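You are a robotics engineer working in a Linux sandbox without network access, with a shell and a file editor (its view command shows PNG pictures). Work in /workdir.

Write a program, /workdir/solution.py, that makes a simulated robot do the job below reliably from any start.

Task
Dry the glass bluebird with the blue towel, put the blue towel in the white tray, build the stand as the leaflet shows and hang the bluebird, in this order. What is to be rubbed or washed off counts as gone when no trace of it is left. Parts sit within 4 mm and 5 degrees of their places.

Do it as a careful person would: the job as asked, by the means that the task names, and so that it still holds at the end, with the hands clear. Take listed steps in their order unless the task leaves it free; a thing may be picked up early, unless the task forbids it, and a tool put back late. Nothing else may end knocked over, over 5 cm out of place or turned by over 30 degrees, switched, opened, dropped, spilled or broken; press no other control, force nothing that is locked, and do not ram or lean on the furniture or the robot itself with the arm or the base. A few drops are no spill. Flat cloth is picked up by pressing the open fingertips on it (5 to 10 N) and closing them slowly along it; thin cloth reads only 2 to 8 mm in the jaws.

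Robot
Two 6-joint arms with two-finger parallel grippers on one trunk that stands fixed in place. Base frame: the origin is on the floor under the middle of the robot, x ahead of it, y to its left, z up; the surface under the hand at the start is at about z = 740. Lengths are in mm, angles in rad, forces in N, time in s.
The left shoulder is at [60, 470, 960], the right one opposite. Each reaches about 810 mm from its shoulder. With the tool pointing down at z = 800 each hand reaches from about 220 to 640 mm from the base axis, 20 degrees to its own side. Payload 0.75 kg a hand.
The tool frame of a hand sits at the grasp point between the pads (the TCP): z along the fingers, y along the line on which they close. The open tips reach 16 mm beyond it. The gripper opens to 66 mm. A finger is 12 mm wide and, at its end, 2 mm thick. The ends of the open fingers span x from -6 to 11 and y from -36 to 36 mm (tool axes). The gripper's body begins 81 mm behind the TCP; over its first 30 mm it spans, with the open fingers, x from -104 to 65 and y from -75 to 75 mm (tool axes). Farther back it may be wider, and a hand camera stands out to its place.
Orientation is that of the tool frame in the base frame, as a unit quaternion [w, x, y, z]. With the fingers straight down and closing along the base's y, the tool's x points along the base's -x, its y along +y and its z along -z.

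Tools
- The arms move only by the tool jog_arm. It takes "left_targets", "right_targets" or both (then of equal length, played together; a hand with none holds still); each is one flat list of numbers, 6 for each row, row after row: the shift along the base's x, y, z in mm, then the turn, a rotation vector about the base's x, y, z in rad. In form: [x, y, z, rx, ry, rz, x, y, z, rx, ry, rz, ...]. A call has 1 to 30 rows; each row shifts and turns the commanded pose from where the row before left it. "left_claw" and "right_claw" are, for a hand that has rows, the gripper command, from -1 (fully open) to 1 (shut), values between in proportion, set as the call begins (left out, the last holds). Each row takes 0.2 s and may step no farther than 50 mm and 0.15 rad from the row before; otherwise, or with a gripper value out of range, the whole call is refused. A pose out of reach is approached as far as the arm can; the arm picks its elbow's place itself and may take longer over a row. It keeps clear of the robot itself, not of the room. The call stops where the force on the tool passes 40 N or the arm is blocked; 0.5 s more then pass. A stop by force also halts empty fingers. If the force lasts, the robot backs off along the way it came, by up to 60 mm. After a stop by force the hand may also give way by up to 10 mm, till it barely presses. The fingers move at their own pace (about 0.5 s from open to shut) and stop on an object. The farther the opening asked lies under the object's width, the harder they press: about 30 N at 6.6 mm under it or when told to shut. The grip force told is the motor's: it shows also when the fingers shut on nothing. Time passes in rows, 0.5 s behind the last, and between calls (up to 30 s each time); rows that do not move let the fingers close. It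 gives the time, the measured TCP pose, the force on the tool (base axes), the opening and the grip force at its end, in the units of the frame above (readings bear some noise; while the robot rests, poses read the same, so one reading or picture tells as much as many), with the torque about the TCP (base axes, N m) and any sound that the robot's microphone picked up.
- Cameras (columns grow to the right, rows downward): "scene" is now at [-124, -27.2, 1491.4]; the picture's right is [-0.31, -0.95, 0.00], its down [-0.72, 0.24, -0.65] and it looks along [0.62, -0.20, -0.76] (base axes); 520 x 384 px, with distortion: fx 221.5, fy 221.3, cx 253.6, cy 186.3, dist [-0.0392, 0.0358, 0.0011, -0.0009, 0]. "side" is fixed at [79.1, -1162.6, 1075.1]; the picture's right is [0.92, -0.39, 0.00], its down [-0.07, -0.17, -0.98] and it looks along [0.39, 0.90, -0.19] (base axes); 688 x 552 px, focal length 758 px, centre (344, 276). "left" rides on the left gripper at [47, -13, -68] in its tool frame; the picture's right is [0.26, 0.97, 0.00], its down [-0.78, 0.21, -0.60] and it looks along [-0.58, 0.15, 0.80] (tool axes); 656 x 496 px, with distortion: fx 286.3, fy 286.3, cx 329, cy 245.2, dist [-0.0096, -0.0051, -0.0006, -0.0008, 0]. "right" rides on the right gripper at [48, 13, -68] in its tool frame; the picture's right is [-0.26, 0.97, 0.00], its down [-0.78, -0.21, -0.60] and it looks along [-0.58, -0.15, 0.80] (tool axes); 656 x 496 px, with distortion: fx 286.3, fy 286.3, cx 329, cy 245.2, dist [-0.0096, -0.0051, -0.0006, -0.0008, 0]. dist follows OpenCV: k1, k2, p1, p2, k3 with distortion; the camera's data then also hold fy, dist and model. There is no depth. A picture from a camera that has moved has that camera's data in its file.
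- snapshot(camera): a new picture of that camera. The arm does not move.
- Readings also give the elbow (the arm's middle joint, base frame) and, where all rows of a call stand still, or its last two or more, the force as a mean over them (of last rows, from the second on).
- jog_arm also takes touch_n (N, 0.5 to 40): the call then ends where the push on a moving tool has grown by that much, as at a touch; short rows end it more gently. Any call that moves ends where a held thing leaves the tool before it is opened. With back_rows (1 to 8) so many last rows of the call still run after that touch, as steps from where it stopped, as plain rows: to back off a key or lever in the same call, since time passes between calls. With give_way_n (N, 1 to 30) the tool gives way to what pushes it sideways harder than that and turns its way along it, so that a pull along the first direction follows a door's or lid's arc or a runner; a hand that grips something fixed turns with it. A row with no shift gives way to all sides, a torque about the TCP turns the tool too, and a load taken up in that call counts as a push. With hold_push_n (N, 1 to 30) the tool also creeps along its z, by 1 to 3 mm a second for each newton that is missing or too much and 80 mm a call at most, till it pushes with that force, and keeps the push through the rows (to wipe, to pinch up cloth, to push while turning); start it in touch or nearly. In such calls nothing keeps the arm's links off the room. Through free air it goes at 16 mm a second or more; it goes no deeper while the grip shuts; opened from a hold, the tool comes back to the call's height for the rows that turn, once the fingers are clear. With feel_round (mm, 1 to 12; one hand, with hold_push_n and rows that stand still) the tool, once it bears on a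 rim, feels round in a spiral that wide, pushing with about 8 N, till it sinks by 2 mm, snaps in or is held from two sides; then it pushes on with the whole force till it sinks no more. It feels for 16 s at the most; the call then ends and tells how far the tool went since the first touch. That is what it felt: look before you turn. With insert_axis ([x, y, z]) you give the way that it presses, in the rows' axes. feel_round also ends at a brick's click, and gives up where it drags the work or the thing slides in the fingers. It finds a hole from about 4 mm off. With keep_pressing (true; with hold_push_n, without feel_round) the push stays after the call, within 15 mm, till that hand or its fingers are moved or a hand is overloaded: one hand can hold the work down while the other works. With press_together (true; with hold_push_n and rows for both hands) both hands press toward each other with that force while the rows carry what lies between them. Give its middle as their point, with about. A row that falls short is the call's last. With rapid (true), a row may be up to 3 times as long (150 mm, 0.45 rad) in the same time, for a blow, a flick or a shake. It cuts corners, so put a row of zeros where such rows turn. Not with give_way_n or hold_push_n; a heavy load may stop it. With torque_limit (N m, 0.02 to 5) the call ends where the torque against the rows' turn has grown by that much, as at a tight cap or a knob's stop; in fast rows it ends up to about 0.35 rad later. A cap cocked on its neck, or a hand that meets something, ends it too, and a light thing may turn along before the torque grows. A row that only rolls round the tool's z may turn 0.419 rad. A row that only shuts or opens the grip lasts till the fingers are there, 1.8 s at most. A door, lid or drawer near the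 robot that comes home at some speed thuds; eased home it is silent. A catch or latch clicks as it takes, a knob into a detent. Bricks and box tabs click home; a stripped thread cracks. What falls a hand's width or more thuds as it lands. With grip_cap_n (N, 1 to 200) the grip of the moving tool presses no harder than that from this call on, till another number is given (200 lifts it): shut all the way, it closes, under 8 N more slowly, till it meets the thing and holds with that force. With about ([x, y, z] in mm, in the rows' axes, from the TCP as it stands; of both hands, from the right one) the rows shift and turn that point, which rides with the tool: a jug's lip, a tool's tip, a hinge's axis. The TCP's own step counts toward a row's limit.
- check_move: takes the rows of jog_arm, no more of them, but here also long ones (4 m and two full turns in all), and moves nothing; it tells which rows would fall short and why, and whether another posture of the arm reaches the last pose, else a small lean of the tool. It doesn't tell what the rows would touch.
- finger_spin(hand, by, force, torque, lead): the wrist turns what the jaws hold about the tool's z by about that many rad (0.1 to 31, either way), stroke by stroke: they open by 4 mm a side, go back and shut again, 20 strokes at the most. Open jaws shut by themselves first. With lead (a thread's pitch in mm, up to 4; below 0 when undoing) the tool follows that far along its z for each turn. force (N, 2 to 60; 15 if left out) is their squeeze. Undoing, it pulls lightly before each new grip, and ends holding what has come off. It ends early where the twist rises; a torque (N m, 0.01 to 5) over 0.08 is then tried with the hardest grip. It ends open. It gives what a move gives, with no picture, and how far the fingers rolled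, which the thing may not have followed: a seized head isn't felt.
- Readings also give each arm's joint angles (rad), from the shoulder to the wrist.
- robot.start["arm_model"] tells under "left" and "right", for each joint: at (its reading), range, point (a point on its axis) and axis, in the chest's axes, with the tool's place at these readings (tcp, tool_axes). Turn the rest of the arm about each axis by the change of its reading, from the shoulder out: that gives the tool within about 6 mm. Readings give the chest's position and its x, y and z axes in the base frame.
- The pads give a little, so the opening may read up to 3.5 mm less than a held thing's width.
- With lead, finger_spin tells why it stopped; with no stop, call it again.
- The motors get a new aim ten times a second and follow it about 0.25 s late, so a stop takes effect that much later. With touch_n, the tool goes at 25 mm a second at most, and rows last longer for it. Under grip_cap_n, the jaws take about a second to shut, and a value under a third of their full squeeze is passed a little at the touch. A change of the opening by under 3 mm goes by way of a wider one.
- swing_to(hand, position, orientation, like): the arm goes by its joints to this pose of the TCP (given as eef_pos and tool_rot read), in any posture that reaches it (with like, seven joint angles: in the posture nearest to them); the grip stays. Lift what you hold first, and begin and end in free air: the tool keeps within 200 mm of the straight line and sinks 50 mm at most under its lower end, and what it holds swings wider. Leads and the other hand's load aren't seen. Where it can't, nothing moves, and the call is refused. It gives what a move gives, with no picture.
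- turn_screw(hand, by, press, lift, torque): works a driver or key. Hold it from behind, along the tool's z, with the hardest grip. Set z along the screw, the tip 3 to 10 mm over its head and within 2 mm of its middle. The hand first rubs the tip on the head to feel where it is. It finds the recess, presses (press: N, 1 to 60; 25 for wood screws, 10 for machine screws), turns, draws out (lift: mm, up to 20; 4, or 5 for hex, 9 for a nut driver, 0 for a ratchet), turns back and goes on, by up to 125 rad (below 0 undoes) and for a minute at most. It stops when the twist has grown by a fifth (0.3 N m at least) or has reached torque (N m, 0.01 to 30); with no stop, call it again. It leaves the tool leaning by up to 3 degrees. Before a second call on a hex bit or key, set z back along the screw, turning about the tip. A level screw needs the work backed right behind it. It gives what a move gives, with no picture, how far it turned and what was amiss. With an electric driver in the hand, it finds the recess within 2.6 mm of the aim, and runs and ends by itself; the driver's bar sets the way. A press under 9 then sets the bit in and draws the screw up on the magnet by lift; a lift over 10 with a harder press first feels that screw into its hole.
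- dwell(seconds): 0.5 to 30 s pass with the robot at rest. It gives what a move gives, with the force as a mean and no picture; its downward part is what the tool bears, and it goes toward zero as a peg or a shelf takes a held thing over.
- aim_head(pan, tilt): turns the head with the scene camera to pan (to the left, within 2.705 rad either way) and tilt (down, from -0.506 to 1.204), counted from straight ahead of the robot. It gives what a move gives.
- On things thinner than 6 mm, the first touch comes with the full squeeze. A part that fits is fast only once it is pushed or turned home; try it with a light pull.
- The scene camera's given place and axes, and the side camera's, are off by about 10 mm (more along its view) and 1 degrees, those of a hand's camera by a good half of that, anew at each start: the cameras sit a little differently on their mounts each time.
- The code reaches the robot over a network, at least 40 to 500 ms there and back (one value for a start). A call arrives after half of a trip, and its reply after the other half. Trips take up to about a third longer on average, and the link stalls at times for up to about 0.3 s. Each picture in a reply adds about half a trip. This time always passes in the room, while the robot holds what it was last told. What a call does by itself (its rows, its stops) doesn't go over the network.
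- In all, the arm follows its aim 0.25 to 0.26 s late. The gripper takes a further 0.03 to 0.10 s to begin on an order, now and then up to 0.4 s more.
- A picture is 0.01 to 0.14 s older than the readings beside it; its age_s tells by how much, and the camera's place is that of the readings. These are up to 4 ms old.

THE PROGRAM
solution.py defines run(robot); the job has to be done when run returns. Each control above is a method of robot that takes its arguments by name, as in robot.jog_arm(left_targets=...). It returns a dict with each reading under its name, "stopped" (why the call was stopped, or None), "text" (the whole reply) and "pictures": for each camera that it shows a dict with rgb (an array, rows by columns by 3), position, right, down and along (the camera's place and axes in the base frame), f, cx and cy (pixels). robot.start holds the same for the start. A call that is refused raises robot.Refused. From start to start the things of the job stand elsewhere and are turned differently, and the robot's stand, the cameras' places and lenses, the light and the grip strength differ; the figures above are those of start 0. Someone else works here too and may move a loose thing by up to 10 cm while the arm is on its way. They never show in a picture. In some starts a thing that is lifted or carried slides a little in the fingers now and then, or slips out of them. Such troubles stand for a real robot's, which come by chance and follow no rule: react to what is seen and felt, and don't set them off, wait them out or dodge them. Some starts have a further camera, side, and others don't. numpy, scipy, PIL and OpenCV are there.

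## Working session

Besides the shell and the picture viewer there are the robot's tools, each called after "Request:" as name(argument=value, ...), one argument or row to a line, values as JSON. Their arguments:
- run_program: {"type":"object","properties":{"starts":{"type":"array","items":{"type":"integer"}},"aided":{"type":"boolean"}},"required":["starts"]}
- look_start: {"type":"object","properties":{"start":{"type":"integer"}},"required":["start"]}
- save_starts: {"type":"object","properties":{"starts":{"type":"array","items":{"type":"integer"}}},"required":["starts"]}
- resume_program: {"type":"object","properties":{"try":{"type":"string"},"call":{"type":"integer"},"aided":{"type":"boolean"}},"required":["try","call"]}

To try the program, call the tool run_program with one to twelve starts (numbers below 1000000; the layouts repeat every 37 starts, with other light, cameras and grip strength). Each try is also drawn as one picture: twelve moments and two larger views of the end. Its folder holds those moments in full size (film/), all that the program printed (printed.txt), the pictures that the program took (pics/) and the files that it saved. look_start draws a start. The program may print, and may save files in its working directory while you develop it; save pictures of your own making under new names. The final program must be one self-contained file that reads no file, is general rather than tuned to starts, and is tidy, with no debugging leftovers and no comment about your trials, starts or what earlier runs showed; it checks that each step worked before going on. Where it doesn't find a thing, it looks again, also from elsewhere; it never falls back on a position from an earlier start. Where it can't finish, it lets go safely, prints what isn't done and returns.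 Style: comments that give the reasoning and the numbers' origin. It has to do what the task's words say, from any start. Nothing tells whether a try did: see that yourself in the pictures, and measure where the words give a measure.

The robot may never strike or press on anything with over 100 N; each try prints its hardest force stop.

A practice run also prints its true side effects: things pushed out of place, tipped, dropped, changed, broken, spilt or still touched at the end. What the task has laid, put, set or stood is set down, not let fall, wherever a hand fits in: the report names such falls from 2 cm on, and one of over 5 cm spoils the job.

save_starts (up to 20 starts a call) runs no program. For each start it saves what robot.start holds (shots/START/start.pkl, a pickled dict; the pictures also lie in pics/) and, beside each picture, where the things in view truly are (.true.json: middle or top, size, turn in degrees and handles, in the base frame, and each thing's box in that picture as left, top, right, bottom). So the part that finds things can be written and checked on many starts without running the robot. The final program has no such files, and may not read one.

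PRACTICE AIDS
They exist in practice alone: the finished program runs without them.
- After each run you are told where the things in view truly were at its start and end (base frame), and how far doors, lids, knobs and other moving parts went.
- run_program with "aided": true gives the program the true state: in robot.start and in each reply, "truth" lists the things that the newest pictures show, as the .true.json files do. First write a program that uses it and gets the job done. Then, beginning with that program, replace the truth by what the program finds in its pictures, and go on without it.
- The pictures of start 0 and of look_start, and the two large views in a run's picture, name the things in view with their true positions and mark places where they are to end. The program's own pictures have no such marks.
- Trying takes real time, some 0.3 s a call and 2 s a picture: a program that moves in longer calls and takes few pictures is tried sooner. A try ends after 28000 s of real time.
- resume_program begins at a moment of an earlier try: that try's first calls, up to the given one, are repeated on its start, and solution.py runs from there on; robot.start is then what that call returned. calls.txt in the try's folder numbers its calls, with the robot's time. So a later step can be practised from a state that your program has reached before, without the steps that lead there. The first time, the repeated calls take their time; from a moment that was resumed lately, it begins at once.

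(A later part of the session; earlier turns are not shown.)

```bash
cd /workdir && cat src/d_models.py src/d_things.py src/e_belief.py
```

```text
# ----------------------------------------------------------------------------------------------
# The things, measured in close pictures from the hands
# ----------------------------------------------------------------------------------------------
def finger_model(s):
    def across(a, b):
        return sorted((s * a, s * b))
    return [Prism((-13.8, 16.0, *across(3.5, 17.4), -20), (-1.15, 8.75, *across(0, 1.8), 16), DARK, 1.5, [(2, 0)])]


FINGERS = {s: finger_model(s) for s in (-1, 1)}
# The hump at a finger's root, as corners of its hull; it only serves to mask the picture.
FINGER_HUMP = np.array([(x, y, z) for x in (-18.5, 20.5) for y, z in ((4, -26), (19, -26), (29, -36), (33, -46), (28, -62), (4, -62))], float)


def finger_mask(view, mount, opening):
    mask = np.zeros((view.height, view.width), np.uint8)
    for s in (-1, 1):
        for corners in (FINGERS[s][0].corners, FINGER_HUMP * (1, s, 1)):
            hull = cv2.convexHull(view.pixel(corners + (0, s * opening / 2, 0), mount).astype(np.float32))
            cv2.fillConvexPoly(mask, np.round(hull).astype(np.int32), 1)
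    return cv2.dilate(mask, np.ones((7, 7), np.uint8)) > 0


# The base: origin under its middle, x along it, the name plate toward -y.
SLAB_TOP, SOCKET_TOP, SOCKET_X, SOCKET_RADIUS = 20.5, 34.0, 75.5, 9.7
BASE = [cuboid((-100, -45, 0), (100, 45, SLAB_TOP), DARK, 5.0, [(2, 0)]), rectangle((0, -31, SLAB_TOP + 0.3), 35.4, 9.25, GLOW, 3.0)]
for _x in (-SOCKET_X, SOCKET_X):
    BASE += [Cylinder((_x, 0, SLAB_TOP), (_x, 0, SOCKET_TOP), SOCKET_RADIUS, None),
             circle((_x, 0, SOCKET_TOP), SOCKET_RADIUS, GLOW), circle((_x, 0, SOCKET_TOP), 4.86, HOLE, n=12)]


# An upright: origin in its foot, z along it. Soft edges make brass look 0.3 mm thinner than it is.
ROD_LENGTH, ROD_SHOULDER = 206.0, 186.5
ROD = [Cylinder((0, 0, 30), (0, 0, 0), 4.4, YELLOW, 2.0, rim=True),
       Cylinder((0, 0, 30), (0, 0, ROD_SHOULDER), 4.4, YELLOW, 5.0, rim=True),
       Cylinder((0, 0, ROD_SHOULDER), (0, 0, 203.5), 2.55, YELLOW, 2.0),
       Cylinder((0, 0, 203.5), (0, 0, ROD_LENGTH), 2.55, YELLOW, 1.0, tip=1.2, rim=True)]

# Their holder: origin under the first hole, x along it. The third hole is empty.
HOLDER_TOP, HOLDER_FLOOR, HOLDER_HOLES = 36.5, 4.0, (0.0, 50.0)
HOLDER = [cuboid((-18.5, -15.7, 0), (125.5, 15.7, HOLDER_TOP), WARM, 5.0, [(2, 0)]), circle((106, 0, HOLDER_TOP), 3.7, HOLE, n=10)]

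# The bar: origin in its middle, x along it, the holes along z. It is the same either way up.
BAR_HALF = 8.0
BAR = [cuboid((-90.2, -7.7, -7.7), (90.2, 7.7, 7.7), WARM)]
for _up in (-1, 1):
    BAR += [circle((x, 0, _up * BAR_HALF), 3.3, HOLE, _up, 10) for x in (-SOCKET_X, SOCKET_X)]
    BAR += [rectangle((0, 0, _up * BAR_HALF), 3.3, 3.3, HOLE, 2.0, _up)]

# The hook: origin under the middle of its cube, the peg toward -z, the wire toward -y.
CUBE, PEG = 14.5, 19.3
WIRE = np.array([(0, -6.7, 6.2), (0, -20, 6.2), (0, -30.3, 1.4), (0, -42, 6.6)])
HOOK = [cuboid((-6.7, -6.7, 0), (6.7, 6.7, CUBE), YELLOW, 2.0, rounding=1.5),
        cuboid((-2.8, -2.8, 2.8 - PEG), (2.8, 2.8, 0), YELLOW, 2.0, [(2, 0), (2, 1)]),
        Prism((-1.6, 1.6, -1.6, 1.6, -PEG), (-2.8, 2.8, -2.8, 2.8, 2.8 - PEG), YELLOW, 1.5, [(2, 1)])]
HOOK += [Cylinder(a, b, 1.1, YELLOW, 2.0) for a, b in zip(WIRE, WIRE[1:])]

# The bird: origin under its middle as it lies, the ring toward +y, the beak toward +x. The panes
# were traced on a picture rectified to its face, each counter-clockwise.
BIRD_FACE, RING = 3.5, vec(-0.5, 75.0, 2.5)
PANES = [(BLUE, (-1.4, 65.2, -4.4, 57, -4.6, 43.7, -2.8, 37.9, 4, 27.2, 13.6, 23.4, 23.2, 14.7, 22, 22.8, 12.4, 38.6, 3.7, 48.8)),
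         (BLUE, (-52.7, 33.3, -51.5, 23.9, -44.4, 16.6, -28.2, 13.6, -15, 15.2, -17.4, 22.4, -29.9, 23.5, -41.2, 26.6)),
         (BLUE, (-44.2, 12.5, -42.3, 6.5, -35.6, 0.9, -24.3, -1.1, -2, 3, -13, 11.5, -25.7, 10.3)),
         (BLUE, (-14.2, 22.9, -7.9, 11.1, 0.7, 5.5, 7.3, 11.2, 19.4, 12.5, 11.7, 21.2, -1.2, 24.1)),
         (BLUE, (22.6, 8.8, 10.6, 9.1, 3.8, 3.8, 4.9, -3, 10.6, -10.2, 17.7, -3.5)),
         (BLUE, (-21.9, -5.1, -18, -9.3, -10.5, -11.6, 0.4, -6, 0.9, 0.9)),
         (BLUE, (-11.9, -14.9, -6, -18.8, 1.6, -16, 8.2, -11.5, 3.1, -7.9)),
         (BLUE, (-2.6, -31.4, -10, -41, -18.9, -57.9, -23.5, -71.7, -22.2, -80.3, -12.8, -74.8, -11.7, -55.8, -7.9, -48, -1.2, -41.8)),
         (BLUE, (-1.4, -44.9, -6, -50.7, -9.2, -59.5, -9.1, -74.4, -2.8, -74.4, 0.7, -70, -1, -62.7)),
         (BLUE, (33.9, 14.5, 38.7, 4.6, 46.2, 2.6, 44.9, 8, 39.8, 14)),
         (WARM, (30.9, 12.7, 25.6, 8.4, 23.4, -1.1, 16.5, -9.2, 25.2, -9, 32.4, -12.9, 35.7, -7.3, 41.4, -1.3, 36.2, 3)),
         (WARM, (2, -45.1, 2.6, -60.5, 8.3, -63.3, 16.3, -63.6, 24.2, -60.1, 30.3, -56.1, 16.4, -45.8)),
         (TEAL, (31.4, -25.2, 12.4, -38.4, 31.7, -52.9, 33.2, -44.3, 33.7, -29.8)),
         (BRIGHT, (-0.3, -27.6, 1.9, -36.4, 10.1, -35.2, 20.6, -29.7, 29.2, -21.2, 30.9, -15.1, 19, -11.5, 11.3, -13.1, 2.5, -20.1))]
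PANES = [(contrast, np.c_[np.reshape(xy, (-1, 2)), np.full(len(xy) // 2, BIRD_FACE)]) for contrast, xy in PANES]
BIRD = [Mark(corners, EZ, contrast, 4.0) for contrast, corners in PANES]

# The padded block that the bird lies on, in the bird's own axes.
BLOCK_TOP = 45.0
BLOCK = [cuboid((-39, -70, 0), (39, 56, BLOCK_TOP), None)]

# The tray: the outside of its rim, with corners of 15 mm radius.
TRAY_HALF, TRAY_TOP = vec(95.6, 83.0), 22.0
TRAY = [Mark([(*(np.sign(heading(a + np.pi / 4)[:2]) * (TRAY_HALF - 15) + 15 * heading(a + b)[:2]), TRAY_TOP)
              for a in np.arange(4) * np.pi / 2 for b in np.linspace(0, np.pi / 2, 4)], EZ, BRIGHT, 8.0)]

# The leaflet: a sheet of 420 x 300 mm that leans back; origin under its front edge, x along that.
LEAFLET_HALF, LEAFLET_TOP = 210.5, vec(0, 148, 267)
LEAFLET_SHEET = np.array([vec(-LEAFLET_HALF, 0, 4), vec(LEAFLET_HALF, 0, 4), LEAFLET_TOP + LEAFLET_HALF * EX, LEAFLET_TOP - LEAFLET_HALF * EX])
LEAFLET = [Mark(LEAFLET_SHEET, unit(np.cross(EX, LEAFLET_TOP)), BRIGHT, 14.0)]


# ----------------------------------------------------------------------------------------------
# How the things can be held. A grasp is the tool's pose in the thing's frame.
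# ----------------------------------------------------------------------------------------------
PAD_X = 3.5         # the middle of the pads, along the tool's x


class Grasps:
    """Each entry: the point between the pads, the line on which they close, the way the fingers
    point, how far the tips reach past that point, the thing's width there, and a cost."""

    def __init__(self, entries):
        poses, rest = [], []
        for point, closing, way, depth, width, cost in entries:
            for y in (unit(closing), -unit(closing)):
                R = np.column_stack([np.cross(y, way), y, way])
                poses.append(pose(point - R @ (PAD_X, 0, 16 - depth), R))
                rest.append((width, cost))
        self.poses = np.array(poses)
        self.widths, self.costs = np.array(rest).T


def degrees(*a):
    return np.radians(np.arange(*a))


def rod_grasps():
    return Grasps([(vec(0, 0, height), heading(a + np.pi / 2), np.sin(tilt) * heading(a) - np.cos(tilt) * EZ, 10, 9.5, 0.4 * abs(tilt - 1.3))
                   for a in degrees(0, 360, 15) for tilt in degrees(45, 106, 15) for height in (110,)])


def bar_grasps():
    return Grasps([(vec(x, 0, 0), EY, np.sin(tilt) * EX - up * np.cos(tilt) * EZ, 4.5 - 1.5 * abs(tilt), 15.6, 0.5 * abs(tilt) + abs(x) / 60)
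                   for tilt in degrees(-70, 71, 10) for x in (-40, -20, 0, 20, 40) for up in (-1, 1)])


def hook_grasps():
    return Grasps([(vec(0, 0, 8), EX, np.sin(tilt) * EY - np.cos(tilt) * EZ, 4, 13.6, 0.3 * abs(tilt)) for tilt in degrees(-180, 180, 10)])


def bird_grasps():
    """Across the tail's root: one pad in the notch behind it (x = -7), one on the belly (x = 36.5)."""
    return Grasps([(vec(14.7, -29, 2.5), EX, np.sin(tilt) * EY - np.cos(tilt) * EZ, 1.5, 43.5, abs(tilt - 0.3)) for tilt in degrees(-20, 21, 10)])


def base_grasps():
    """The slab is too wide for the jaws, so the base is held by a socket; the tips stay 2.5 mm off the slab."""
    return Grasps([(vec(x, 0, 29), heading(a + np.pi / 2), np.sin(tilt) * heading(a) - np.cos(tilt) * EZ,
                    (6 - 5 * np.sin(tilt)) / np.cos(tilt), 2 * SOCKET_RADIUS, 0.5 * tilt)
                   for x in (-SOCKET_X, SOCKET_X) for a in degrees(0, 360, 15) for tilt in degrees(0, 46, 15)])


def towel_grasps():
    return Grasps([(vec(0, 0, 5 * np.sin(tilt)), heading(a + np.pi / 2), np.sin(tilt) * heading(a) - np.cos(tilt) * EZ, 0, 66, tilt + 0.2 * abs(np.sin(a)))
                   for a in degrees(0, 360, 15) for tilt in degrees(0, 41, 10)])


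class Kind:
    def __init__(self, edges=(), solids=(), grasps=None):
        self.edges, self.solids, self.grasps = edges, solids, grasps
        self.balls = np.vstack([np.zeros((0, 4))] + [box.balls() for box in solids])


SHEET_FRAME = pose(R=about(0, -np.arctan2(LEAFLET_TOP[1], LEAFLET_TOP[2])))
KINDS = {
    "base": Kind(BASE, [Box((-100, -45, 0), (100, 45, SLAB_TOP))]
                 + [Box((x - 9.7, -9.7, SLAB_TOP), (x + 9.7, 9.7, SOCKET_TOP)) for x in (-SOCKET_X, SOCKET_X)], base_grasps()),
    "upright": Kind(ROD, [Box((-4.5, -4.5, z), (4.5, 4.5, z + ROD_LENGTH / 2)) for z in (0, ROD_LENGTH / 2)], rod_grasps()),
    "holder": Kind(HOLDER, [Box((-19, -16, 0), (126, 16, HOLDER_TOP))]),
    "bar": Kind(BAR, [Box((x, -8, -8), (x + 90, 8, 8)) for x in (-90, 0)], bar_grasps()),
    "hook": Kind(HOOK, [Box((-6.7, -6.7, 0), (6.7, 6.7, CUBE)), Box((-3, -3, -PEG), (3, 3, 0)), Box((-1.5, -43, 0), (1.5, -6.7, 7.5))], hook_grasps()),
    "bird": Kind(BIRD, [Box((-53, -12, 0), (47, 36, 5)), Box((-8, 36, 0), (22, 66, 5)), Box((-7, 66, 1), (6, 82, 4)),
                        Box((-3, -46, 0), (33, -12, 5)), Box((-25, -82, 0), (33, -46, 5))], bird_grasps()),
    "block": Kind(BLOCK, [Box((-39, -70, 0), (39, 56, BLOCK_TOP))]),
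    "tray": Kind(TRAY, [Box((*-TRAY_HALF, 0), (*TRAY_HALF, TRAY_TOP + 2))]),
    "towel": Kind((), [Box((-75, -85, 0), (75, 85, 25))], towel_grasps()),
    "leaflet": Kind(LEAFLET, [Box((-LEAFLET_HALF, -3, 0), (LEAFLET_HALF, 60, norm(LEAFLET_TOP)), SHEET_FRAME)]),
}
KINDS.update({"finger%+d" % s: Kind(FINGERS[s]) for s in (-1, 1)})


def kind_of(name):
    return KINDS[name.split()[-1]]

# ----------------------------------------------------------------------------------------------
# What is known. One Kalman filter holds the errors of both arms and of the cameras' mounts along
# with the poses of the things, so every picture of a known thing also calibrates the arm.
# ----------------------------------------------------------------------------------------------
# An arm's error: six joint offsets, the shift (3) and lean (2) of its foot, the hand's sag and the
# shoulder's. The spreads cover the 2 to 6 degrees and few millimetres that the readings may be off.
ARM_ERROR = vec(0, -0.004, 0, 0, 0, 0, 0, 0, -2, 0, 0, -0.005, 0)
ARM_SPREAD = vec(0.025, 0.012, 0.012, 0.05, 0.025, 0.04, 3, 3, 3, 0.006, 0.006, 0.002, 0.004)
# What that leaves unexplained at one posture; it fades as the arm moves on.
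SLACK_SPREAD = vec(0.5, 0.5, 0.5, 0.003, 0.003, 0.003)
MOUNT_SPREAD = vec(6, 6, 6, 0.008, 0.008, 0.008)
HEAD_SPREAD = vec(12, 12, 12, 0.02, 0.02, 0.02)
# The part of one fit's error that more edge points would not average away.
FIT_FLOOR = vec(0.12, 0.12, 0.12, 0.0015, 0.0015, 0.0015)
BLOOM = 0.35        # px by which blur may shift all edges of a thing outward or inward


def lying(shift, yaw):
    """The spread of a thing that rests flat on the table."""
    return vec(shift, shift, 0.1, 0.001, 0.001, yaw)


def loose(shift, angle):
    return vec(shift, shift, shift, angle, angle, angle)


def spread_about(spread, lever):
    """The covariance of a pose whose errors are the given ones at a point lever short of its origin."""
    J = carried_to(np.eye(6), lever)
    return J @ np.diag(np.square(spread)) @ J.T


def bent_arm(side, q, error):
    """The true tool pose for read joints q; q or error may be an array."""
    e = np.asarray(error, float)
    q = q + e[..., :6]
    q[..., 1] += e[..., 12] * np.sin(q[..., 1] + UPPER_KINK)
    T = forward(side, q)[0]
    lean = about(0, e[..., 9]) @ about(1, e[..., 10])
    p = (lean @ (T[..., :3, 3] - SHOULDER[side])[..., None])[..., 0] + SHOULDER[side] + e[..., 6:9]
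    sag = e[..., 11:12] * np.cross(T[..., :3, 2] - 0.16 * T[..., :3, 0], -EZ)
    return pose(p, about(0, sag[..., 0]) @ about(1, sag[..., 1]) @ lean @ T[..., :3, :3])


def carried_to(J, lever):
    """The Jacobian of a pose's nudge, for a point that lies lever away on the same body."""
    return np.vstack([J[:3] + np.cross(J[3:].T, lever).T, J[3:]])


class Belief:
    def __init__(self):
        self.value, self.slot, self.parent, self.joints = {}, {}, {}, {}
        self.P = np.zeros((0, 0))

    def put(self, name, value, spread, parent=None):
        """Sets a vector or a pose (in the parent's frame) anew. spread may be a covariance."""
        cov = np.diag(np.square(spread)) if np.ndim(spread) == 1 else spread
        if name not in self.slot:
            self.slot[name] = slice(len(self.P), len(self.P) + len(cov))
            self.P = np.pad(self.P, (0, len(cov)))
        s = self.slot[name]
        self.P[s, :], self.P[:, s] = 0, 0
        self.P[s, s] = cov
        self.value[name], self.parent[name] = np.array(value, float), parent

    def attach(self, name, parent):
        """From now on the thing moves with parent (None: it stays put). What is known of it is kept."""
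        J = self.jacobian(name) if parent is None else self.relative(name, parent)
        outer = np.eye(4) if parent is None else self[parent]
        change = np.eye(len(self.P))
        change[self.slot[name]] = np.kron(np.eye(2), outer[:3, :3].T) @ J
        self.value[name], self.parent[name], self.P = inv(outer) @ self[name], parent, change @ self.P @ change.T

    def loosen(self, name, spread):
        s = self.slot[name]
        self.P[s, s] += np.diag(np.square(spread)) if np.ndim(spread) == 1 else spread

    def doubt(self, name):
        return np.sqrt(np.diag(self.P)[self.slot[name]])

    def move_arm(self, side, q):
        way = norm((q - self.joints.get(side, q)) * vec(1, 1, 1, 0.5, 0.5, 0.3))
        self.joints[side] = q
        if way > 1e-4:
            keep, s = np.exp(-0.05 - way / 0.4), self.slot[side + " slack"]
            self.value[side + " slack"] *= keep
            self.P[s, :] *= keep
            self.P[:, s] *= keep
            self.P[s, s] += np.diag(SLACK_SPREAD ** 2) * (1 - keep ** 2)

    def tool_at(self, side, q, value=None):
        value = value or self.value
        T, slack = bent_arm(side, q, value[side]), value[side + " slack"]
        return pose(T[..., :3, 3] + slack[:3], turn(slack[3:]) @ T[..., :3, :3])

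    def __getitem__(self, name):
        return self.frame(name, self.value)

    def frame(self, name, value):
        if name in SHOULDER:
            return self.tool_at(name, self.joints[name], value)
        return value[name] if self.parent[name] is None else self.frame(self.parent[name], value) @ value[name]

    def jacobian(self, name):
        """How a frame is nudged (base axes, about its origin) by a change of the state."""
        J = np.zeros((6, len(self.P)))
        if name in SHOULDER:
            steps = np.vstack([0 * ARM_SPREAD, np.diag(0.01 * ARM_SPREAD)])
            T = bent_arm(name, self.joints[name], self.value[name] + steps)
            d = np.c_[T[1:, :3, 3] - T[0, :3, 3], turn_of(T[1:, :3, :3] @ T[0, :3, :3].T)]
            J[:, self.slot[name]] = d.T / (0.01 * ARM_SPREAD)
            J[:, self.slot[name + " slack"]] = np.eye(6)
        elif self.parent[name] is None:
            J[:, self.slot[name]] = np.eye(6)
        else:
            outer = self[self.parent[name]]
            J = carried_to(self.jacobian(self.parent[name]), self[name][:3, 3] - outer[:3, 3])
            J[:, self.slot[name]] += np.kron(np.eye(2), outer[:3, :3])
        return J

    def relative(self, name, other):
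        """How name is nudged as seen from other."""
        return self.jacobian(name) - carried_to(self.jacobian(other), self[name][:3, 3] - self[other][:3, 3])

    def between(self, name, point, other):
        """The covariance (base axes) of a point of one thing as seen from another."""
        J = carried_to(self.relative(name, other), self[name][:3, :3] @ point)[:3]
        return J @ self.P @ J.T

    def changed(self, step):
        return {name: nudged(v, step[self.slot[name]]) if v.ndim == 2 else v + step[self.slot[name]]
                for name, v in self.value.items()}

    def measure(self, H, miss, spread):
        """Takes in that H @ (change of the state) should be miss."""
        H = np.atleast_2d(H)
        gain = self.P @ H.T @ np.linalg.inv(H @ self.P @ H.T + np.diag(np.square(np.atleast_1d(spread))))
        self.value = self.changed(gain @ np.atleast_1d(miss))
        self.P -= gain @ H @ self.P
        self.P = (self.P + self.P.T) / 2

    def fit(self, views, names, blockers=(), tries=1, rng=None):
        """Fits the named things' outlines to the views, from the present guess and from tries - 1
        draws of its spread. Returns the best Fit; nothing changes until it is accepted."""
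        pairs = [(view, k) for view in views for k in range(len(names))]
        H = np.vstack([self.relative(names[k], view.name) for view, k in pairs])
        best = None
        for attempt in range(tries):
            start = np.zeros(len(self.P))
            if attempt:
                w, v = np.linalg.eigh(self.P)
                start = 1.2 * v @ (np.sqrt(np.maximum(w, 0)) * rng.normal(size=len(w)))
            fit = Fit(self, pairs, list(names) + list(blockers), H, start)
            if best is None or fit.score > best.score:
                best = fit
            if best.share > 0.9 and best.surprise < 12:
                break
        return best

    def accept(self, fit):
        self.value = self.changed(fit.step)
        self.P -= fit.gain @ fit.H @ self.P
        self.P = (self.P + self.P.T) / 2


class Fit:
    """An iterated Kalman update on edge points, sought within an ever smaller reach."""

    def __init__(self, belief, pairs, names, H, step):
        self.H, self.step, self.gain = H, step, np.zeros(H.T.shape)
        self.count = self.matched = 0
        self.share, self.surprise, self.score, self.parts = 0.0, 0.0, -1e9, {}
        PH = belief.P @ H.T
        S, size = H @ PH, len(H)
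        reach = None
        while True:
            value = belief.changed(self.step)
            things = [(kind_of(n).edges, belief.frame(n, value)) for n in names]
            seen = []
            for i, (view, k) in enumerate(pairs):
                camera, T = belief.frame(view.name, value), things[k][1]
                rows = visible_outline(view, camera, things, k)
                if len(rows) > 3:
                    seen.append((slice(6 * i, 6 * i + 6), view, camera, T, rows, names[k]))
            if not seen:
                return
            if reach is None:           # begin as wide as the outline may be off
                wide = [np.sqrt(np.mean(np.sum((G @ S[s, s]) * G, 1))) for s, view, camera, T, rows, _ in seen
                        for G in [self.slopes(view, camera, T, rows, n) for n in np.eye(2)]]
                reach = float(np.clip(3 * max(wide), 4, 24))
            terms = []
            for s, view, camera, T, rows, name in seen:
                edge, normal, strength = find_edges(view, camera, T, rows, reach)
                miss = ((edge - view.pixel(at(T, rows[:, :3]), camera)) * normal).sum(1)
                terms.append((s, self.slopes(view, camera, T, rows, normal), miss, np.clip(strength / 0.04 - 0.25, 0, 1), name))
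            now = after = H @ self.step
            for scale in (1.0, 0.5, 0.3, 0.25):
                N, pull = np.zeros((size, size)), np.zeros(size)
                for s, G, miss, trust, _ in terms:
                    w = trust / (1 + ((miss - G @ (after - now)[s]) / (scale * reach)) ** 2) ** 2 / (0.3 + 0.25 * reach) ** 2
                    GW = (G - w @ G / (w.sum() + BLOOM ** -2)).T * w       # a bloom of the whole outline tells nothing
                    soften = np.linalg.inv(np.eye(6) + GW @ G * FIT_FLOOR ** 2)
                    N[s, s], pull[s] = soften @ GW @ G, soften @ GW @ (miss + G @ now[s])
                damp = np.linalg.inv(np.eye(size) + N @ S)
                after = S @ damp @ pull
            self.step, self.gain = PH @ damp @ pull, PH @ damp @ N
            if reach == 2:
                break
            reach = max(2, reach * 0.72)
        self.surprise = float(after @ damp @ pull)       # chi-square of the change
        for s, G, miss, trust, name in terms:
            good = int(((trust > 0.3) & (np.abs(miss - G @ (after - now)[s]) < 1.0)).sum())
            self.parts[name] = np.add(self.parts.get(name, 0), (good, len(miss)))
        self.matched, self.count = np.sum(list(self.parts.values()), 0)
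        self.share = self.matched / self.count
        self.score = self.matched - 0.5 * (self.count - self.matched) - 0.3 * self.surprise

    @staticmethod
    def slopes(view, camera, T, rows, normal):
        """Pixels along the normals for each nudge of the thing."""
        points = at(T, rows[:, :3])
        here = view.pixel(points, camera)
        g = np.stack([((view.pixel(points + 0.05 * e, camera) - here) * normal).sum(1) for e in np.eye(3)], 1) / 0.05
        return np.hstack([g, np.cross(points - T[:3, 3], g)])
```

```bash
cd /workdir && cat src/f_arm.py src/g_rig.py
```

```text
# ----------------------------------------------------------------------------------------------
# The arms. All poses given to an Arm are true ones; it turns them into commands.
# ----------------------------------------------------------------------------------------------
# A joint stays put until its command leads by the edge of a friction band: LAG_WIDTH to either
# side of a middle that gravity shifts by LAG_SAG for each 300 mm of the joint's lever. Both were
# measured in slow steps to and fro; they differ by a third from one start to another.
LAG_WIDTH = vec(0.002, 0.011, 0.006, 0.002, 0.003, 0.002)
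LAG_SAG = vec(0, 0.011, 0.005, 0.012, 0.004, 0)
LAG_LOCAL = vec(0.0015, 0.004, 0.003, 0.003, 0.003, 0.002)      # what that leaves open at one posture
SEEN_STEP = vec(0.0011, 0.0011, 0.0013, 0.003, 0.002, 0.004)    # a smaller change is lost in the encoders' steps


def arm_jacobian(side, q):
    T = forward(side, q + 1e-4 * np.vstack([np.zeros(6), np.eye(6)]))[0]
    return np.c_[T[1:, :3, 3] - T[0, :3, 3], turn_of(T[1:, :3, :3] @ T[0, :3, :3].T)].T / 1e-4


class Lag:
    """A Kalman filter on how far the commands lead the joints. Its state: the error of the tracked
    command (the robot never tells it), then for each joint the sag, the width and both edges' rest."""

    def __init__(self, side):
        self.side = side
        self.x = np.r_[np.zeros(6), LAG_SAG, LAG_WIDTH, np.zeros(12)]
        self.P = np.diag(np.r_[np.zeros(6), 0.3 * LAG_SAG, 0.3 * LAG_WIDTH, LAG_LOCAL, LAG_LOCAL] ** 2)

    def lose_command(self):
        self.P[:6], self.P[:, :6] = 0, 0
        self.P[:6, :6] = np.diag(loose(4.0, 0.012) ** 2)

    def rows(self, q, push):
        J = arm_jacobian(self.side, q)
        frame = np.eye(6)
        frame[3:, 3:] = forward(self.side, q)[0][:3, :3]
        return np.hstack([-np.linalg.solve(J, frame)] + [np.diag(d) for d in (J[2] / 300, push, (1 + push) / 2, (1 - push) / 2)])

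    def lead(self, q, push):
        return self.rows(q, push) @ self.x

    def learn(self, q, push, lead, which, way):
        """Takes in the leads of the joints that slid; returns the tracked command's correction."""
        keep = np.exp(-0.02 - way / 0.4)
        self.x[18:] *= keep
        self.P[18:] *= keep
        self.P[:, 18:] *= keep
        self.P[18:, 18:] += np.diag(np.tile(LAG_LOCAL, 2) ** 2) * (1 - keep ** 2)
        H = self.rows(q, push)[which]
        noise = (0.5 * SEEN_STEP + min(way, 0.3) * 0.008)[which]        # a fast joint coasts into its band
        gain = self.P @ H.T @ np.linalg.inv(H @ self.P @ H.T + np.diag(noise ** 2))
        self.x += gain @ np.clip(lead[which] - H @ self.x, -0.04, 0.04)
        self.P -= gain @ H @ self.P
        error, self.x[:6] = self.x[:6].copy(), 0
        return error


class Arm:
    def __init__(self, rig, side):
        self.rig, self.side, self.belief = rig, side, rig.belief
        self.held = None
        self.lens = View(rig.last["pictures"][side])
        self.told_mount = inv(self.reading()) @ self.lens.told
        self.lag = Lag(side)
        self.belief.put(side, ARM_ERROR, ARM_SPREAD)
        self.belief.put(side + " slack", np.zeros(6), SLACK_SPREAD)
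        self.belief.put(side + " camera", self.told_mount, MOUNT_SPREAD, side)
        self.belief.move_arm(side, inverse(side, self.reading()))
        self.guess_command()

    def guess_command(self):
        q, self.push = self.belief.joints[self.side], np.zeros(6)
        self.command = forward(self.side, q + self.lag.lead(q, self.push))[0]
        self.lag.lose_command()

    def value(self, name):
        return self.rig.last[self.side + "_" + name]

    def reading(self):
        w, x, y, z = self.value("tool_rot")
        return pose(self.value("eef_pos"), Rotation.from_quat([x, y, z, w]).as_matrix())

    @property
    def tool(self):
        return self.belief[self.side]

    @property
    def opening(self):
        return max(float(self.value("finger_gap")), 0.0)

    def read_joints(self, T):
        """The joint readings at which the tool truly stands at T (any array of poses)."""
        want = inverse(self.side, T)
        q = want - self.belief.value[self.side][:6]
        for _ in range(3):
            q = q + np.nan_to_num(want - inverse(self.side, self.belief.tool_at(self.side, q)))
        return q

    @property
    def other(self):
        return self.rig.right if self.side == "left" else self.rig.left

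    @property
    def posture(self):
        return inverse(self.side, self.tool)

    def balls(self, q, opening=None, load=True):
        T, elbow, wrist = forward(self.side, q)
        own = [finger_balls(self.opening if opening is None else opening), palm_balls(self.side)]
        if load and self.held:
            own.append(moved_balls(self.belief.value[self.held], kind_of(self.held).balls))
        return np.concatenate([moved_balls(T, np.vstack(own)), link_balls(self.side, elbow, wrist)], -2)

    def room(self, q, ignore=(), opening=None, load=True):
        """The least gap to anything, the other arm included, for any array of true postures."""
        mine = self.balls(np.nan_to_num(q), opening, load)
        least = clearance(mine, self.rig.obstacles(ignore))
        if "other arm" not in ignore:
            theirs = self.other.balls(self.other.posture)
            flat_ = mine.reshape(-1, 4)
            square = (flat_[:, :3] ** 2).sum(1)[:, None] + (theirs[:, :3] ** 2).sum(1) - 2 * flat_[:, :3] @ theirs[:, :3].T
            gaps = (np.sqrt(np.maximum(square, 0)) - theirs[:, 3]).min(1) - flat_[:, 3]
            least = np.minimum(least, gaps.reshape(mine.shape[:-1]).min(-1) - 8)
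        return np.where(joint_room(q) < -0.1, -1e3, least)

    def strain(self, T, opening, ignore=()):
        """A cost for each of an array of tool poses: it grows toward the joints' limits and toward
        things near the fingers or the arm, and is infinite where the empty hand cannot be."""
        q = inverse(self.side, T)
        bend = joint_room(q)
        cost, ok = np.full(bend.shape, np.inf), bend > 0.02
        if ok.any():
            balls, n = self.balls(q[ok], opening, load=False), 2 * len(FINGER_BALLS)
            boxes = self.rig.obstacles(ignore)
            fingers, rest = clearance(balls[:, :n], boxes), clearance(balls[:, n:], boxes)
            cost[ok] = np.where((fingers > 0) & (rest > 3), 0.25 / (bend[ok] + 0.1) + 1 / (np.abs(fingers) + 0.7) + 8 / (np.abs(rest) + 3), np.inf)
        return cost

    def send(self, commands, **options):
        """Plays commanded poses; returns why the robot stopped, or None."""
        for k in range(0, len(commands), 30):
            rows = []
            for T in commands[k:k + 30]:
                rows += [float(x) for x in gap_between(self.command, T)]
                self.command = T
            reply = self.rig.call("jog_arm", **{self.side + "_targets": rows}, **options)
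            stopped = reply["stopped"] or ("out of reach" if "out of reach" in reply["text"] else None)
            if stopped or "hold_push_n" in options:
                self.guess_command()
            if stopped:
                return stopped
        return None

    def follow(self, poses, rest=1, **options):
        """Moves through true poses, one to a row. Each joint's command leads by what friction will
        hold back, and a first row takes that up where a joint turns round."""
        before = self.belief.joints[self.side]
        q = np.vstack([before, self.read_joints(np.array(poses))])
        if not np.isfinite(q).all():
            raise Trouble("a pose is out of the %s arm's reach" % self.side)
        commands, anchor, moved = [], before.copy(), np.zeros(6)
        for k in range(1, len(q)):
            ahead = q[min(k + 1, len(q) - 1)] - anchor
            moves = np.abs(ahead) > SEEN_STEP
            push = np.where(moves, np.sign(ahead), self.push if k > 1 else 0)
            anchor = np.where(moves, q[k], anchor)
            if k == 1 and np.any(push * (push - self.push)):
                commands.append(q[0] + self.lag.lead(q[0], push))
            moved = np.where(push == self.push, moved, 0) + q[k] - q[k - 1]
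            self.push = push
            commands.append(q[k] + self.lag.lead(q[k], push))
        commands += commands[-1:] * rest
        rows, last = [], self.command
        for T in forward(self.side, np.array(commands))[0]:
            d = gap_between(last, T)
            n = int(max(norm(d[:3]) / 49, norm(d[3:]) / 0.148)) + 1
            rows += [nudged(last, d * (k + 1) / n) for k in range(n)]
            last = T
        stopped = self.send(rows, **options)
        if not stopped and not self.rig.touching:
            now = self.belief.joints[self.side]
            short = (q[-1] - now) * self.push
            told = (moved * self.push - short > 0.5 * SEEN_STEP) | (short > SEEN_STEP)
            error = self.lag.learn(now, self.push, commands[-1] - now, told & (self.push != 0), norm(q[-1] - before))
            self.command = pose(self.command[:3, 3] + error[:3], self.command[:3, :3] @ turn(error[3:]))
        return stopped

    def line(self, T, speed=60.0, pivot=None, **options):
        """Straight to T; with pivot (tool frame) it is that point that goes straight."""
        P = pose(np.zeros(3) if pivot is None else pivot)
        start = self.tool @ P
        d = gap_between(start, T @ P)
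        n = int(max(norm(d[:3]), 150 * norm(d[3:])) / (0.2 * speed)) + 1
        return self.follow([nudged(start, d * (k + 1) / n) @ inv(P) for k in range(n)], **options)

    def miss(self, T, point=(0, 0, 0)):
        """How far a point of the tool frame is from where it would be at T."""
        return norm(at(self.tool, point) - at(T, point))

    def settle(self, T, tolerance=0.7, point=(0, 0, 0), speed=60.0):
        for _ in range(5):
            if self.miss(T, point) < tolerance and norm(gap_between(self.tool, T)[3:]) < 0.012 * tolerance:
                break
            stopped = self.line(T, speed)
            if stopped:
                raise Trouble("the %s arm was stopped: %s" % (self.side, stopped))

    def travel(self, T, margin=20.0, ignore=(), speed=180.0):
        """To T through free air; tells whether there was a way."""
        start, goal = self.posture, inverse(self.side, T)
        ends = np.array([start, goal])
        tight, places = self.room(ends, ignore) - 1.5, forward(self.side, ends)[0][:, :3, 3]
        if tight[1] < -1.5:
            return False

        def free(q):        # the margin may be less near an end that has less room itself
            far = np.linalg.norm(forward(self.side, q)[0][:, None, :3, 3] - places, axis=-1)
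            return self.room(q, ignore) > np.minimum(margin, (tight + 0.15 * far).min(1))

        path = find_path(start, goal, free, self.rig.rng)
        if path is None:
            return False
        dense = forward(self.side, np.vstack([np.linspace(a, b, int(norm(b - a) / 0.01) + 2)[1:] for a, b in zip(path, path[1:])]))[0]
        steps = np.maximum(np.linalg.norm(np.diff(dense[:, :3, 3], axis=0), axis=1),
                           300 * np.linalg.norm(np.diff(dense[:, :3, :3], axis=0), axis=(1, 2)) / np.sqrt(2))
        way = np.r_[0, np.cumsum(steps)]
        n = int(way[-1] / (0.2 * speed)) + 3
        share = np.arange(1, n + 1) / n
        share -= np.sin(2 * np.pi * share) / (2 * np.pi) * min(1.0, 3.0 / n + 0.15)    # ease in and out
        stopped = self.follow(dense[np.minimum(np.searchsorted(way, share * way[-1] - 1e-6), len(dense) - 1)])
        if stopped:
            raise Trouble("the %s arm was stopped: %s" % (self.side, stopped))
        return True

    def jaws(self, opening, rows=1, **options):
        return self.send([self.command] * rows, **{self.side + "_claw": float(np.clip(1 - opening / 33.0, -1, 1))}, **options)

    def look(self):
        view = View(self.rig.robot.snapshot(camera=self.side)["pictures"][self.side])
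        self.belief.move_arm(self.side, inverse(self.side, view.told @ inv(self.told_mount)))
        view.name, view.camera = self.side + " camera", self.belief[self.side + " camera"]
        view.hidden = finger_mask(view, self.belief.value[view.name], self.opening)
        view.arms = self.other.balls(self.other.posture, load=False)
        return view


# ----------------------------------------------------------------------------------------------
# The robot as a whole: what stands in its way, and looking
# ----------------------------------------------------------------------------------------------
ROOM = {"table": Box((150, -1500, 600), (1200, 900, TABLE)), "platform": Box((-400, -700, 600), (185, 700, 835))}


class Rig:
    def __init__(self, robot):
        self.robot, self.last = robot, robot.start
        self.rng, self.belief, self.touching = np.random.default_rng(1), Belief(), False
        self.left, self.right = Arm(self, "left"), Arm(self, "right")

    def call(self, name, **arguments):
        self.last = getattr(self.robot, name)(**arguments)
        for arm in (self.left, self.right):
            q = inverse(arm.side, arm.reading())
            if np.isfinite(q).all():
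                self.belief.move_arm(arm.side, q)
        return self.last

    def things(self):
        return [name for name in self.belief.value if name.split()[-1] in KINDS and kind_of(name).solids]

    def obstacles(self, ignore=()):
        boxes = [box for name, box in ROOM.items() if name not in ignore]
        for name in self.things():
            if name not in ignore and name not in (self.left.held, self.right.held):
                boxes += [box.moved(self.belief[name]) for box in kind_of(name).solids]
        return boxes

    def viewpoints(self, arm, points, distance, worth=None, through=(), margin=22.0):
        """Tool poses, best first, from which the hand's camera has the points in free sight, from
        not much farther than distance. worth rates the lines from the points to the camera;
        through names the things that the points belong to."""
        points, n = np.reshape(points, (-1, 3)), 6000
        mount, lens = self.belief.value[arm.side + " camera"], arm.lens
        lens.hidden = finger_mask(lens, mount, arm.opening)
        # Draw the tool's axes about the outward direction, and the spot in the picture.
        out = points.mean(0) - SHOULDER[arm.side]
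        R = tool_axes(np.arctan2(out[1], out[0]) + self.rng.normal(size=n) * 0.9, self.rng.uniform(-0.3, 1.9, n), self.rng.uniform(-2.9, 2.9, n))
        spot = self.rng.uniform((-0.55, -0.6, 1), (0.55, 0.4, 1), (n, 3))
        far = distance * np.exp(self.rng.uniform(0, 0.8, n))
        sight = (R @ (unit(spot) @ mount[:3, :3].T)[..., None])[..., 0] * far[:, None]
        T = pose(points.mean(0) - sight - R @ mount[:3, 3], R)
        q = inverse(arm.side, T)
        keep = (joint_room(q) > 0.03) & (sight[:, 2] < 0.25 * far)
        T, q, sight, far = T[keep], q[keep], sight[keep], far[keep]
        cameras = T @ mount
        eyes = cameras[:, None, :3, 3]
        pixels = lens.pixel((points - eyes) @ cameras[:, :3, :3], np.eye(4))
        seen = np.all([lens.sees(pixels + d) for d in ((25, 0), (-25, 0), (0, 25), (0, -25))], 0)
        seen &= ~balls_block(arm.other.balls(arm.other.posture, load=False), points, eyes)
        for box in self.obstacles(("table", *through)):
            seen &= ~box.blocks(points, eyes)
        score = 4 * seen.mean(1) - np.log(far / distance) - 0.12 * np.linalg.norm(q - arm.posture, axis=1)
        score += worth(-sight) if worth else -sight[:, 2] / far
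        best = [k for k in np.argsort(-score)[:400] if seen[k].any()]
        for k in range(0, len(best), 50):
            yield from T[best[k:k + 50]][arm.room(q[best[k:k + 50]]) > margin]

    def view(self, arm, points, distance, worth=None, through=(), margin=22.0):
        for T in itertools.islice(self.viewpoints(arm, points, distance, worth, through, margin), 0, 60, 12):
            if arm.travel(T, margin):
                return arm.look()
        return None

    def match(self, view, name, tries=2):
        """Corrects the belief by the thing's edges in the view, if they are where they should be."""
        near = [other for other in self.things() if other != name]
        fit = self.belief.fit([view], [name], near, tries, self.rng)
        good = fit.count >= 12 and fit.share > 0.45 and fit.surprise < 40
        if good:
            self.belief.accept(fit)
        return good
```

```bash
cd /workdir && cat src/h_hands.py dev/aid.py
```

```text
# ----------------------------------------------------------------------------------------------
# Picking up, lining up and letting go
# ----------------------------------------------------------------------------------------------
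HOME = {"left": pose((300, 400, 1050), tool_axes(0, 0)), "right": pose((300, -560, 1050), tool_axes(0, 0))}
BACK = pose((0, 0, -35))        # from a grasp to where the hand begins its straight way in


class Hands(Rig):
    def park(self, arm):
        if arm.miss(HOME[arm.side]) > 30 and not arm.travel(HOME[arm.side]):
            raise Trouble("the %s arm has no free way back" % arm.side)

    def go(self, arm, T, margin=18.0, ignore=(), speed=180.0):
        """Travels to T; the other arm makes room if it must."""
        if arm.room(inverse(arm.side, T), ignore) < min(30, arm.room(inverse(arm.side, T), (*ignore, "other arm")) - 1):
            self.park(arm.other)
        if not arm.travel(T, margin, ignore, speed):
            self.park(arm.other)
            if not arm.travel(T, margin / 2, ignore, speed):
                raise Trouble("no free way for the %s arm" % arm.side)

    def grasp_costs(self, arm, name, places, opening, rise=30.0, ignore=(), grasps=None):
        """For each of the thing's places and each grasp, the strain there, on the way in and lifted."""
        G = kind_of(name).grasps.poses if grasps is None else grasps
        T, ignore = np.asarray(places)[:, None] @ G, (name, *ignore)
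        cost = arm.strain(T, opening, ignore)
        for other in (T @ BACK, shifted(T, rise * EZ)):
            ok = np.isfinite(cost)
            cost[ok] = np.maximum(cost[ok], arm.strain(other[ok], opening, ignore))
        return cost

    def choose(self, name, goals, arms, rise=30.0):
        """The arm and grasp that suit both the thing's present place and one of the goals."""
        grasps, best = kind_of(name).grasps, (np.inf, None, None, None)
        width = grasps.widths.max()
        for arm in arms:
            here = grasps.costs + self.grasp_costs(arm, name, [self.belief[name]], width + 18, rise)[0]
            able = np.flatnonzero(np.isfinite(here))
            if len(able):
                cost = here[able] + self.grasp_costs(arm, name, goals, width + 10, grasps=grasps.poses[able])
                j, k = np.unravel_index(cost.argmin(), cost.shape)
                best = min(best, (cost[j, k], arm, able[k], j), key=lambda entry: entry[0])
        return best

    def take(self, arm, name, k):
        """Shuts the jaws on the thing with its grasp k."""
        belief, grasps = self.belief, kind_of(name).grasps
        G, width = grasps.poses[k], grasps.widths[k]
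        arm.jaws(min(width + (10 if name == "bird" else 18), 66))
        self.go(arm, belief[name] @ G @ BACK)
        if not self.match(arm.look(), name, 4):
            raise Trouble("the %s is not where it was" % name)
        arm.line(belief[name] @ G @ pose((0, 0, -14)), 40)
        self.match(arm.look(), name)
        arm.line(belief[name] @ G, 25)
        arm.settle(belief[name] @ G, 1.0, speed=25)
        off = gap_between(np.eye(4), inv(arm.tool) @ belief[name] @ G) * (1, 0, 1, 0, 1, 0)     # the pads square it up
        self.touching = True
        arm.jaws(0)
        if not -4.0 < arm.opening - width < 3.0:
            raise Trouble("the jaws read %.1f mm on the %s" % (arm.opening, name))
        held = nudged(np.eye(4), off) @ inv(G)
        belief.put(name, held, spread_about(vec(1.5, 0.2, 1.5, 0.012, 0.04, 0.012), held[:3, 3]), arm.side)
        arm.held = name

    def may_have_slid(self, arm, amount=1.0):
        lever = self.belief.value[arm.held][:3, 3]
        self.belief.loosen(arm.held, spread_about(amount * vec(2.5, 0.05, 2.5, 0.002, 0.04, 0.002), lever))

    def tool_for(self, arm, place):
        """The tool pose that puts the held thing at place."""
        return place @ inv(self.belief.value[arm.held])

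    def watch(self, watcher, name, point, target, also=(), distance=140.0, steepest=0.7):
        """Takes the watcher to where it learns most about how a point of one thing lies to the target."""
        known = np.linalg.inv(self.belief.between(name, point, target) + 0.01 * np.eye(3))

        def worth(lines):
            e, blur = unit(lines), 0.1 + 0.0012 * np.linalg.norm(lines, axis=1)
            left = np.linalg.inv(known + (np.eye(3) - e[:, :, None] * e[:, None, :]) / blur[:, None, None] ** 2)
            slope = np.maximum(0.3 - e[:, 2], e[:, 2] - steepest).clip(0)
            return -0.8 * np.log(left[:, 0, 0] + left[:, 1, 1] + 0.3 * left[:, 2, 2]) - 8 * slope

        spots = at(self.belief[name], point) + np.vstack([np.zeros(3), 18 * np.eye(3), -18 * np.eye(3)])
        view = self.view(watcher, spots, distance, worth, (target, name, *also))
        return view is not None and [self.match(view, other) for other in (*also, target, name)]

import pickle, copy, time
np.set_printoptions(precision=1,suppress=True,linewidth=170)
LOG=[]; CALLS=[]; TAG=['']
def thing(truth,n): return [t for t in truth if t['name']==n][0]
_look=Arm.look
def look(self):
    v=_look(self)
    LOG.append(dict(name=TAG[0],side=self.side,jpg=cv2.imencode('.png',np.clip(v.rgb*110,0,255).astype(np.uint8))[1],view={k:x for k,x in v.__dict__.items() if k not in('rgb','hidden','maps')},opening=self.opening,
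       value=copy.deepcopy(self.belief.value),parent=dict(self.belief.parent),joints=dict(self.belief.joints),slot=dict(self.belief.slot),P=self.belief.P.astype(np.float32),clock=self.rig.last['clock'],fits=[]))
    v.entry=LOG[-1]
    return v
Arm.look=look
_fit=Belief.fit
def fit(self,views,names,*a,**k):
    f=_fit(self,views,names,*a,**k)
    if hasattr(views[0],'entry'):
        val=self.changed(f.step)
        views[0].entry['fits'].append(dict(names=list(names),share=f.share,count=f.count,surprise=f.surprise,camera=self.frame(views[0].name,val),poses=[self.frame(n,val) for n in names]))
    return f
Belief.fit=fit
_call=Rig.call
def call(self,name,**a):
    o=_call(self,name,**a)
    CALLS.append(dict(name=name,tag=TAG[0],args=a,reply={k:v for k,v in o.items() if k!='pictures'},cmd={x.side:x.command.copy() for x in (self.left,self.right)},tool={x.side:x.tool for x in (self.left,self.right)}))
    return o
Rig.call=call
def save(): pickle.dump(LOG,open('log.pkl','wb')); pickle.dump(CALLS,open('calls.pkl','wb'))
def F(arm): return np.round(arm.value('wrist_force'),1)
def true_poses(truth):
    out={}
    for t in truth:
        n=t['name']; c=np.array(t.get('centre',t.get('top',[0,0,0])),float); yaw=np.radians(t.get('yaw',0))
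        R=about(2,yaw)@about(0,np.radians(t.get('tilt',0)))
        if n=='slate stand base': out['base']=flat(*c[:2],yaw)
        if n=='glass bluebird': out['bird']=flat(*c[:2],yaw,785); out['block']=flat(*c[:2],yaw)
        if n=='dish': out['tray']=flat(*c[:2],yaw)
        if n=='blue towel': out['towel']=flat(*c[:2],0)
        if n=='oak cross bar': out['bar']=pose(c,R)
        if n=='brass hook': out['hook']=pose(c-R@vec(0,-18,-1),R)
        if n=='bluebird stand leaflet': out['leaflet']=flat(*(c-R@vec(0,96,0))[:2],yaw)
    u=sorted([t['centre'] for t in truth if t['name']=='brass upright'],key=lambda c:-c[1])
    for k,c in enumerate(u): out['%s upright'%('first','second')[k]]=flat(*c[:2],0,744)
    if u: out['holder']=flat(*u[0][:2],-np.pi/2)
    return out
def calibrate(rig,arms,n=4):
    b=rig.belief
    for arm in arms:
        h=arm.side; TAG[0]='fing'
        for g in (45,66):
            arm.jaws(g); v=arm.look(); v.hidden[:]=False
            names=['%s finger%+d'%(h,s) for s in (-1,1)]
            for s,nm in zip((-1,1),names): b.put(nm,pose((0,s*arm.opening/2,0)),loose(.05,.0005),h)
            b.accept(b.fit([v],names,tries=6,rng=rig.rng))
        home=arm.tool; TAG[0]='cal'; used=[]
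        for k in range(n):
            pts=at(b['base'],[(x,y,22) for x in (-90,90) for y in (-40,40)])
            v=rig.view(arm,pts,230,lambda s: 0.7*unit(s)[:,2]+2*np.min([np.linalg.norm(unit(s)-u,axis=1) for u in used]+[np.ones(len(s))],0),['base'],45 if k==0 else 30)
            used.append(unit(v.camera[:3,3]-b['base'][:3,3])); ok=rig.match(v,'base',20); print('cal',h[0],ok,end=' ')
        arm.travel(home)
    print()
def setup(rig):
    P=true_poses(rig.robot.start['truth'])
    if 'leaflet' not in P: P['leaflet']=flat(P['base'][0,3]+115,P['base'][1,3]-30,-np.pi/2)
    for n,T in P.items():
        if n=='hook': rig.belief.put(n,T,loose(2,.06))
        elif 'upright' in n: rig.belief.put(n,T,vec(1,1,.5,.01,.01,.001))
        else: rig.belief.put(n,T,lying(1,.012))
    return rig
```

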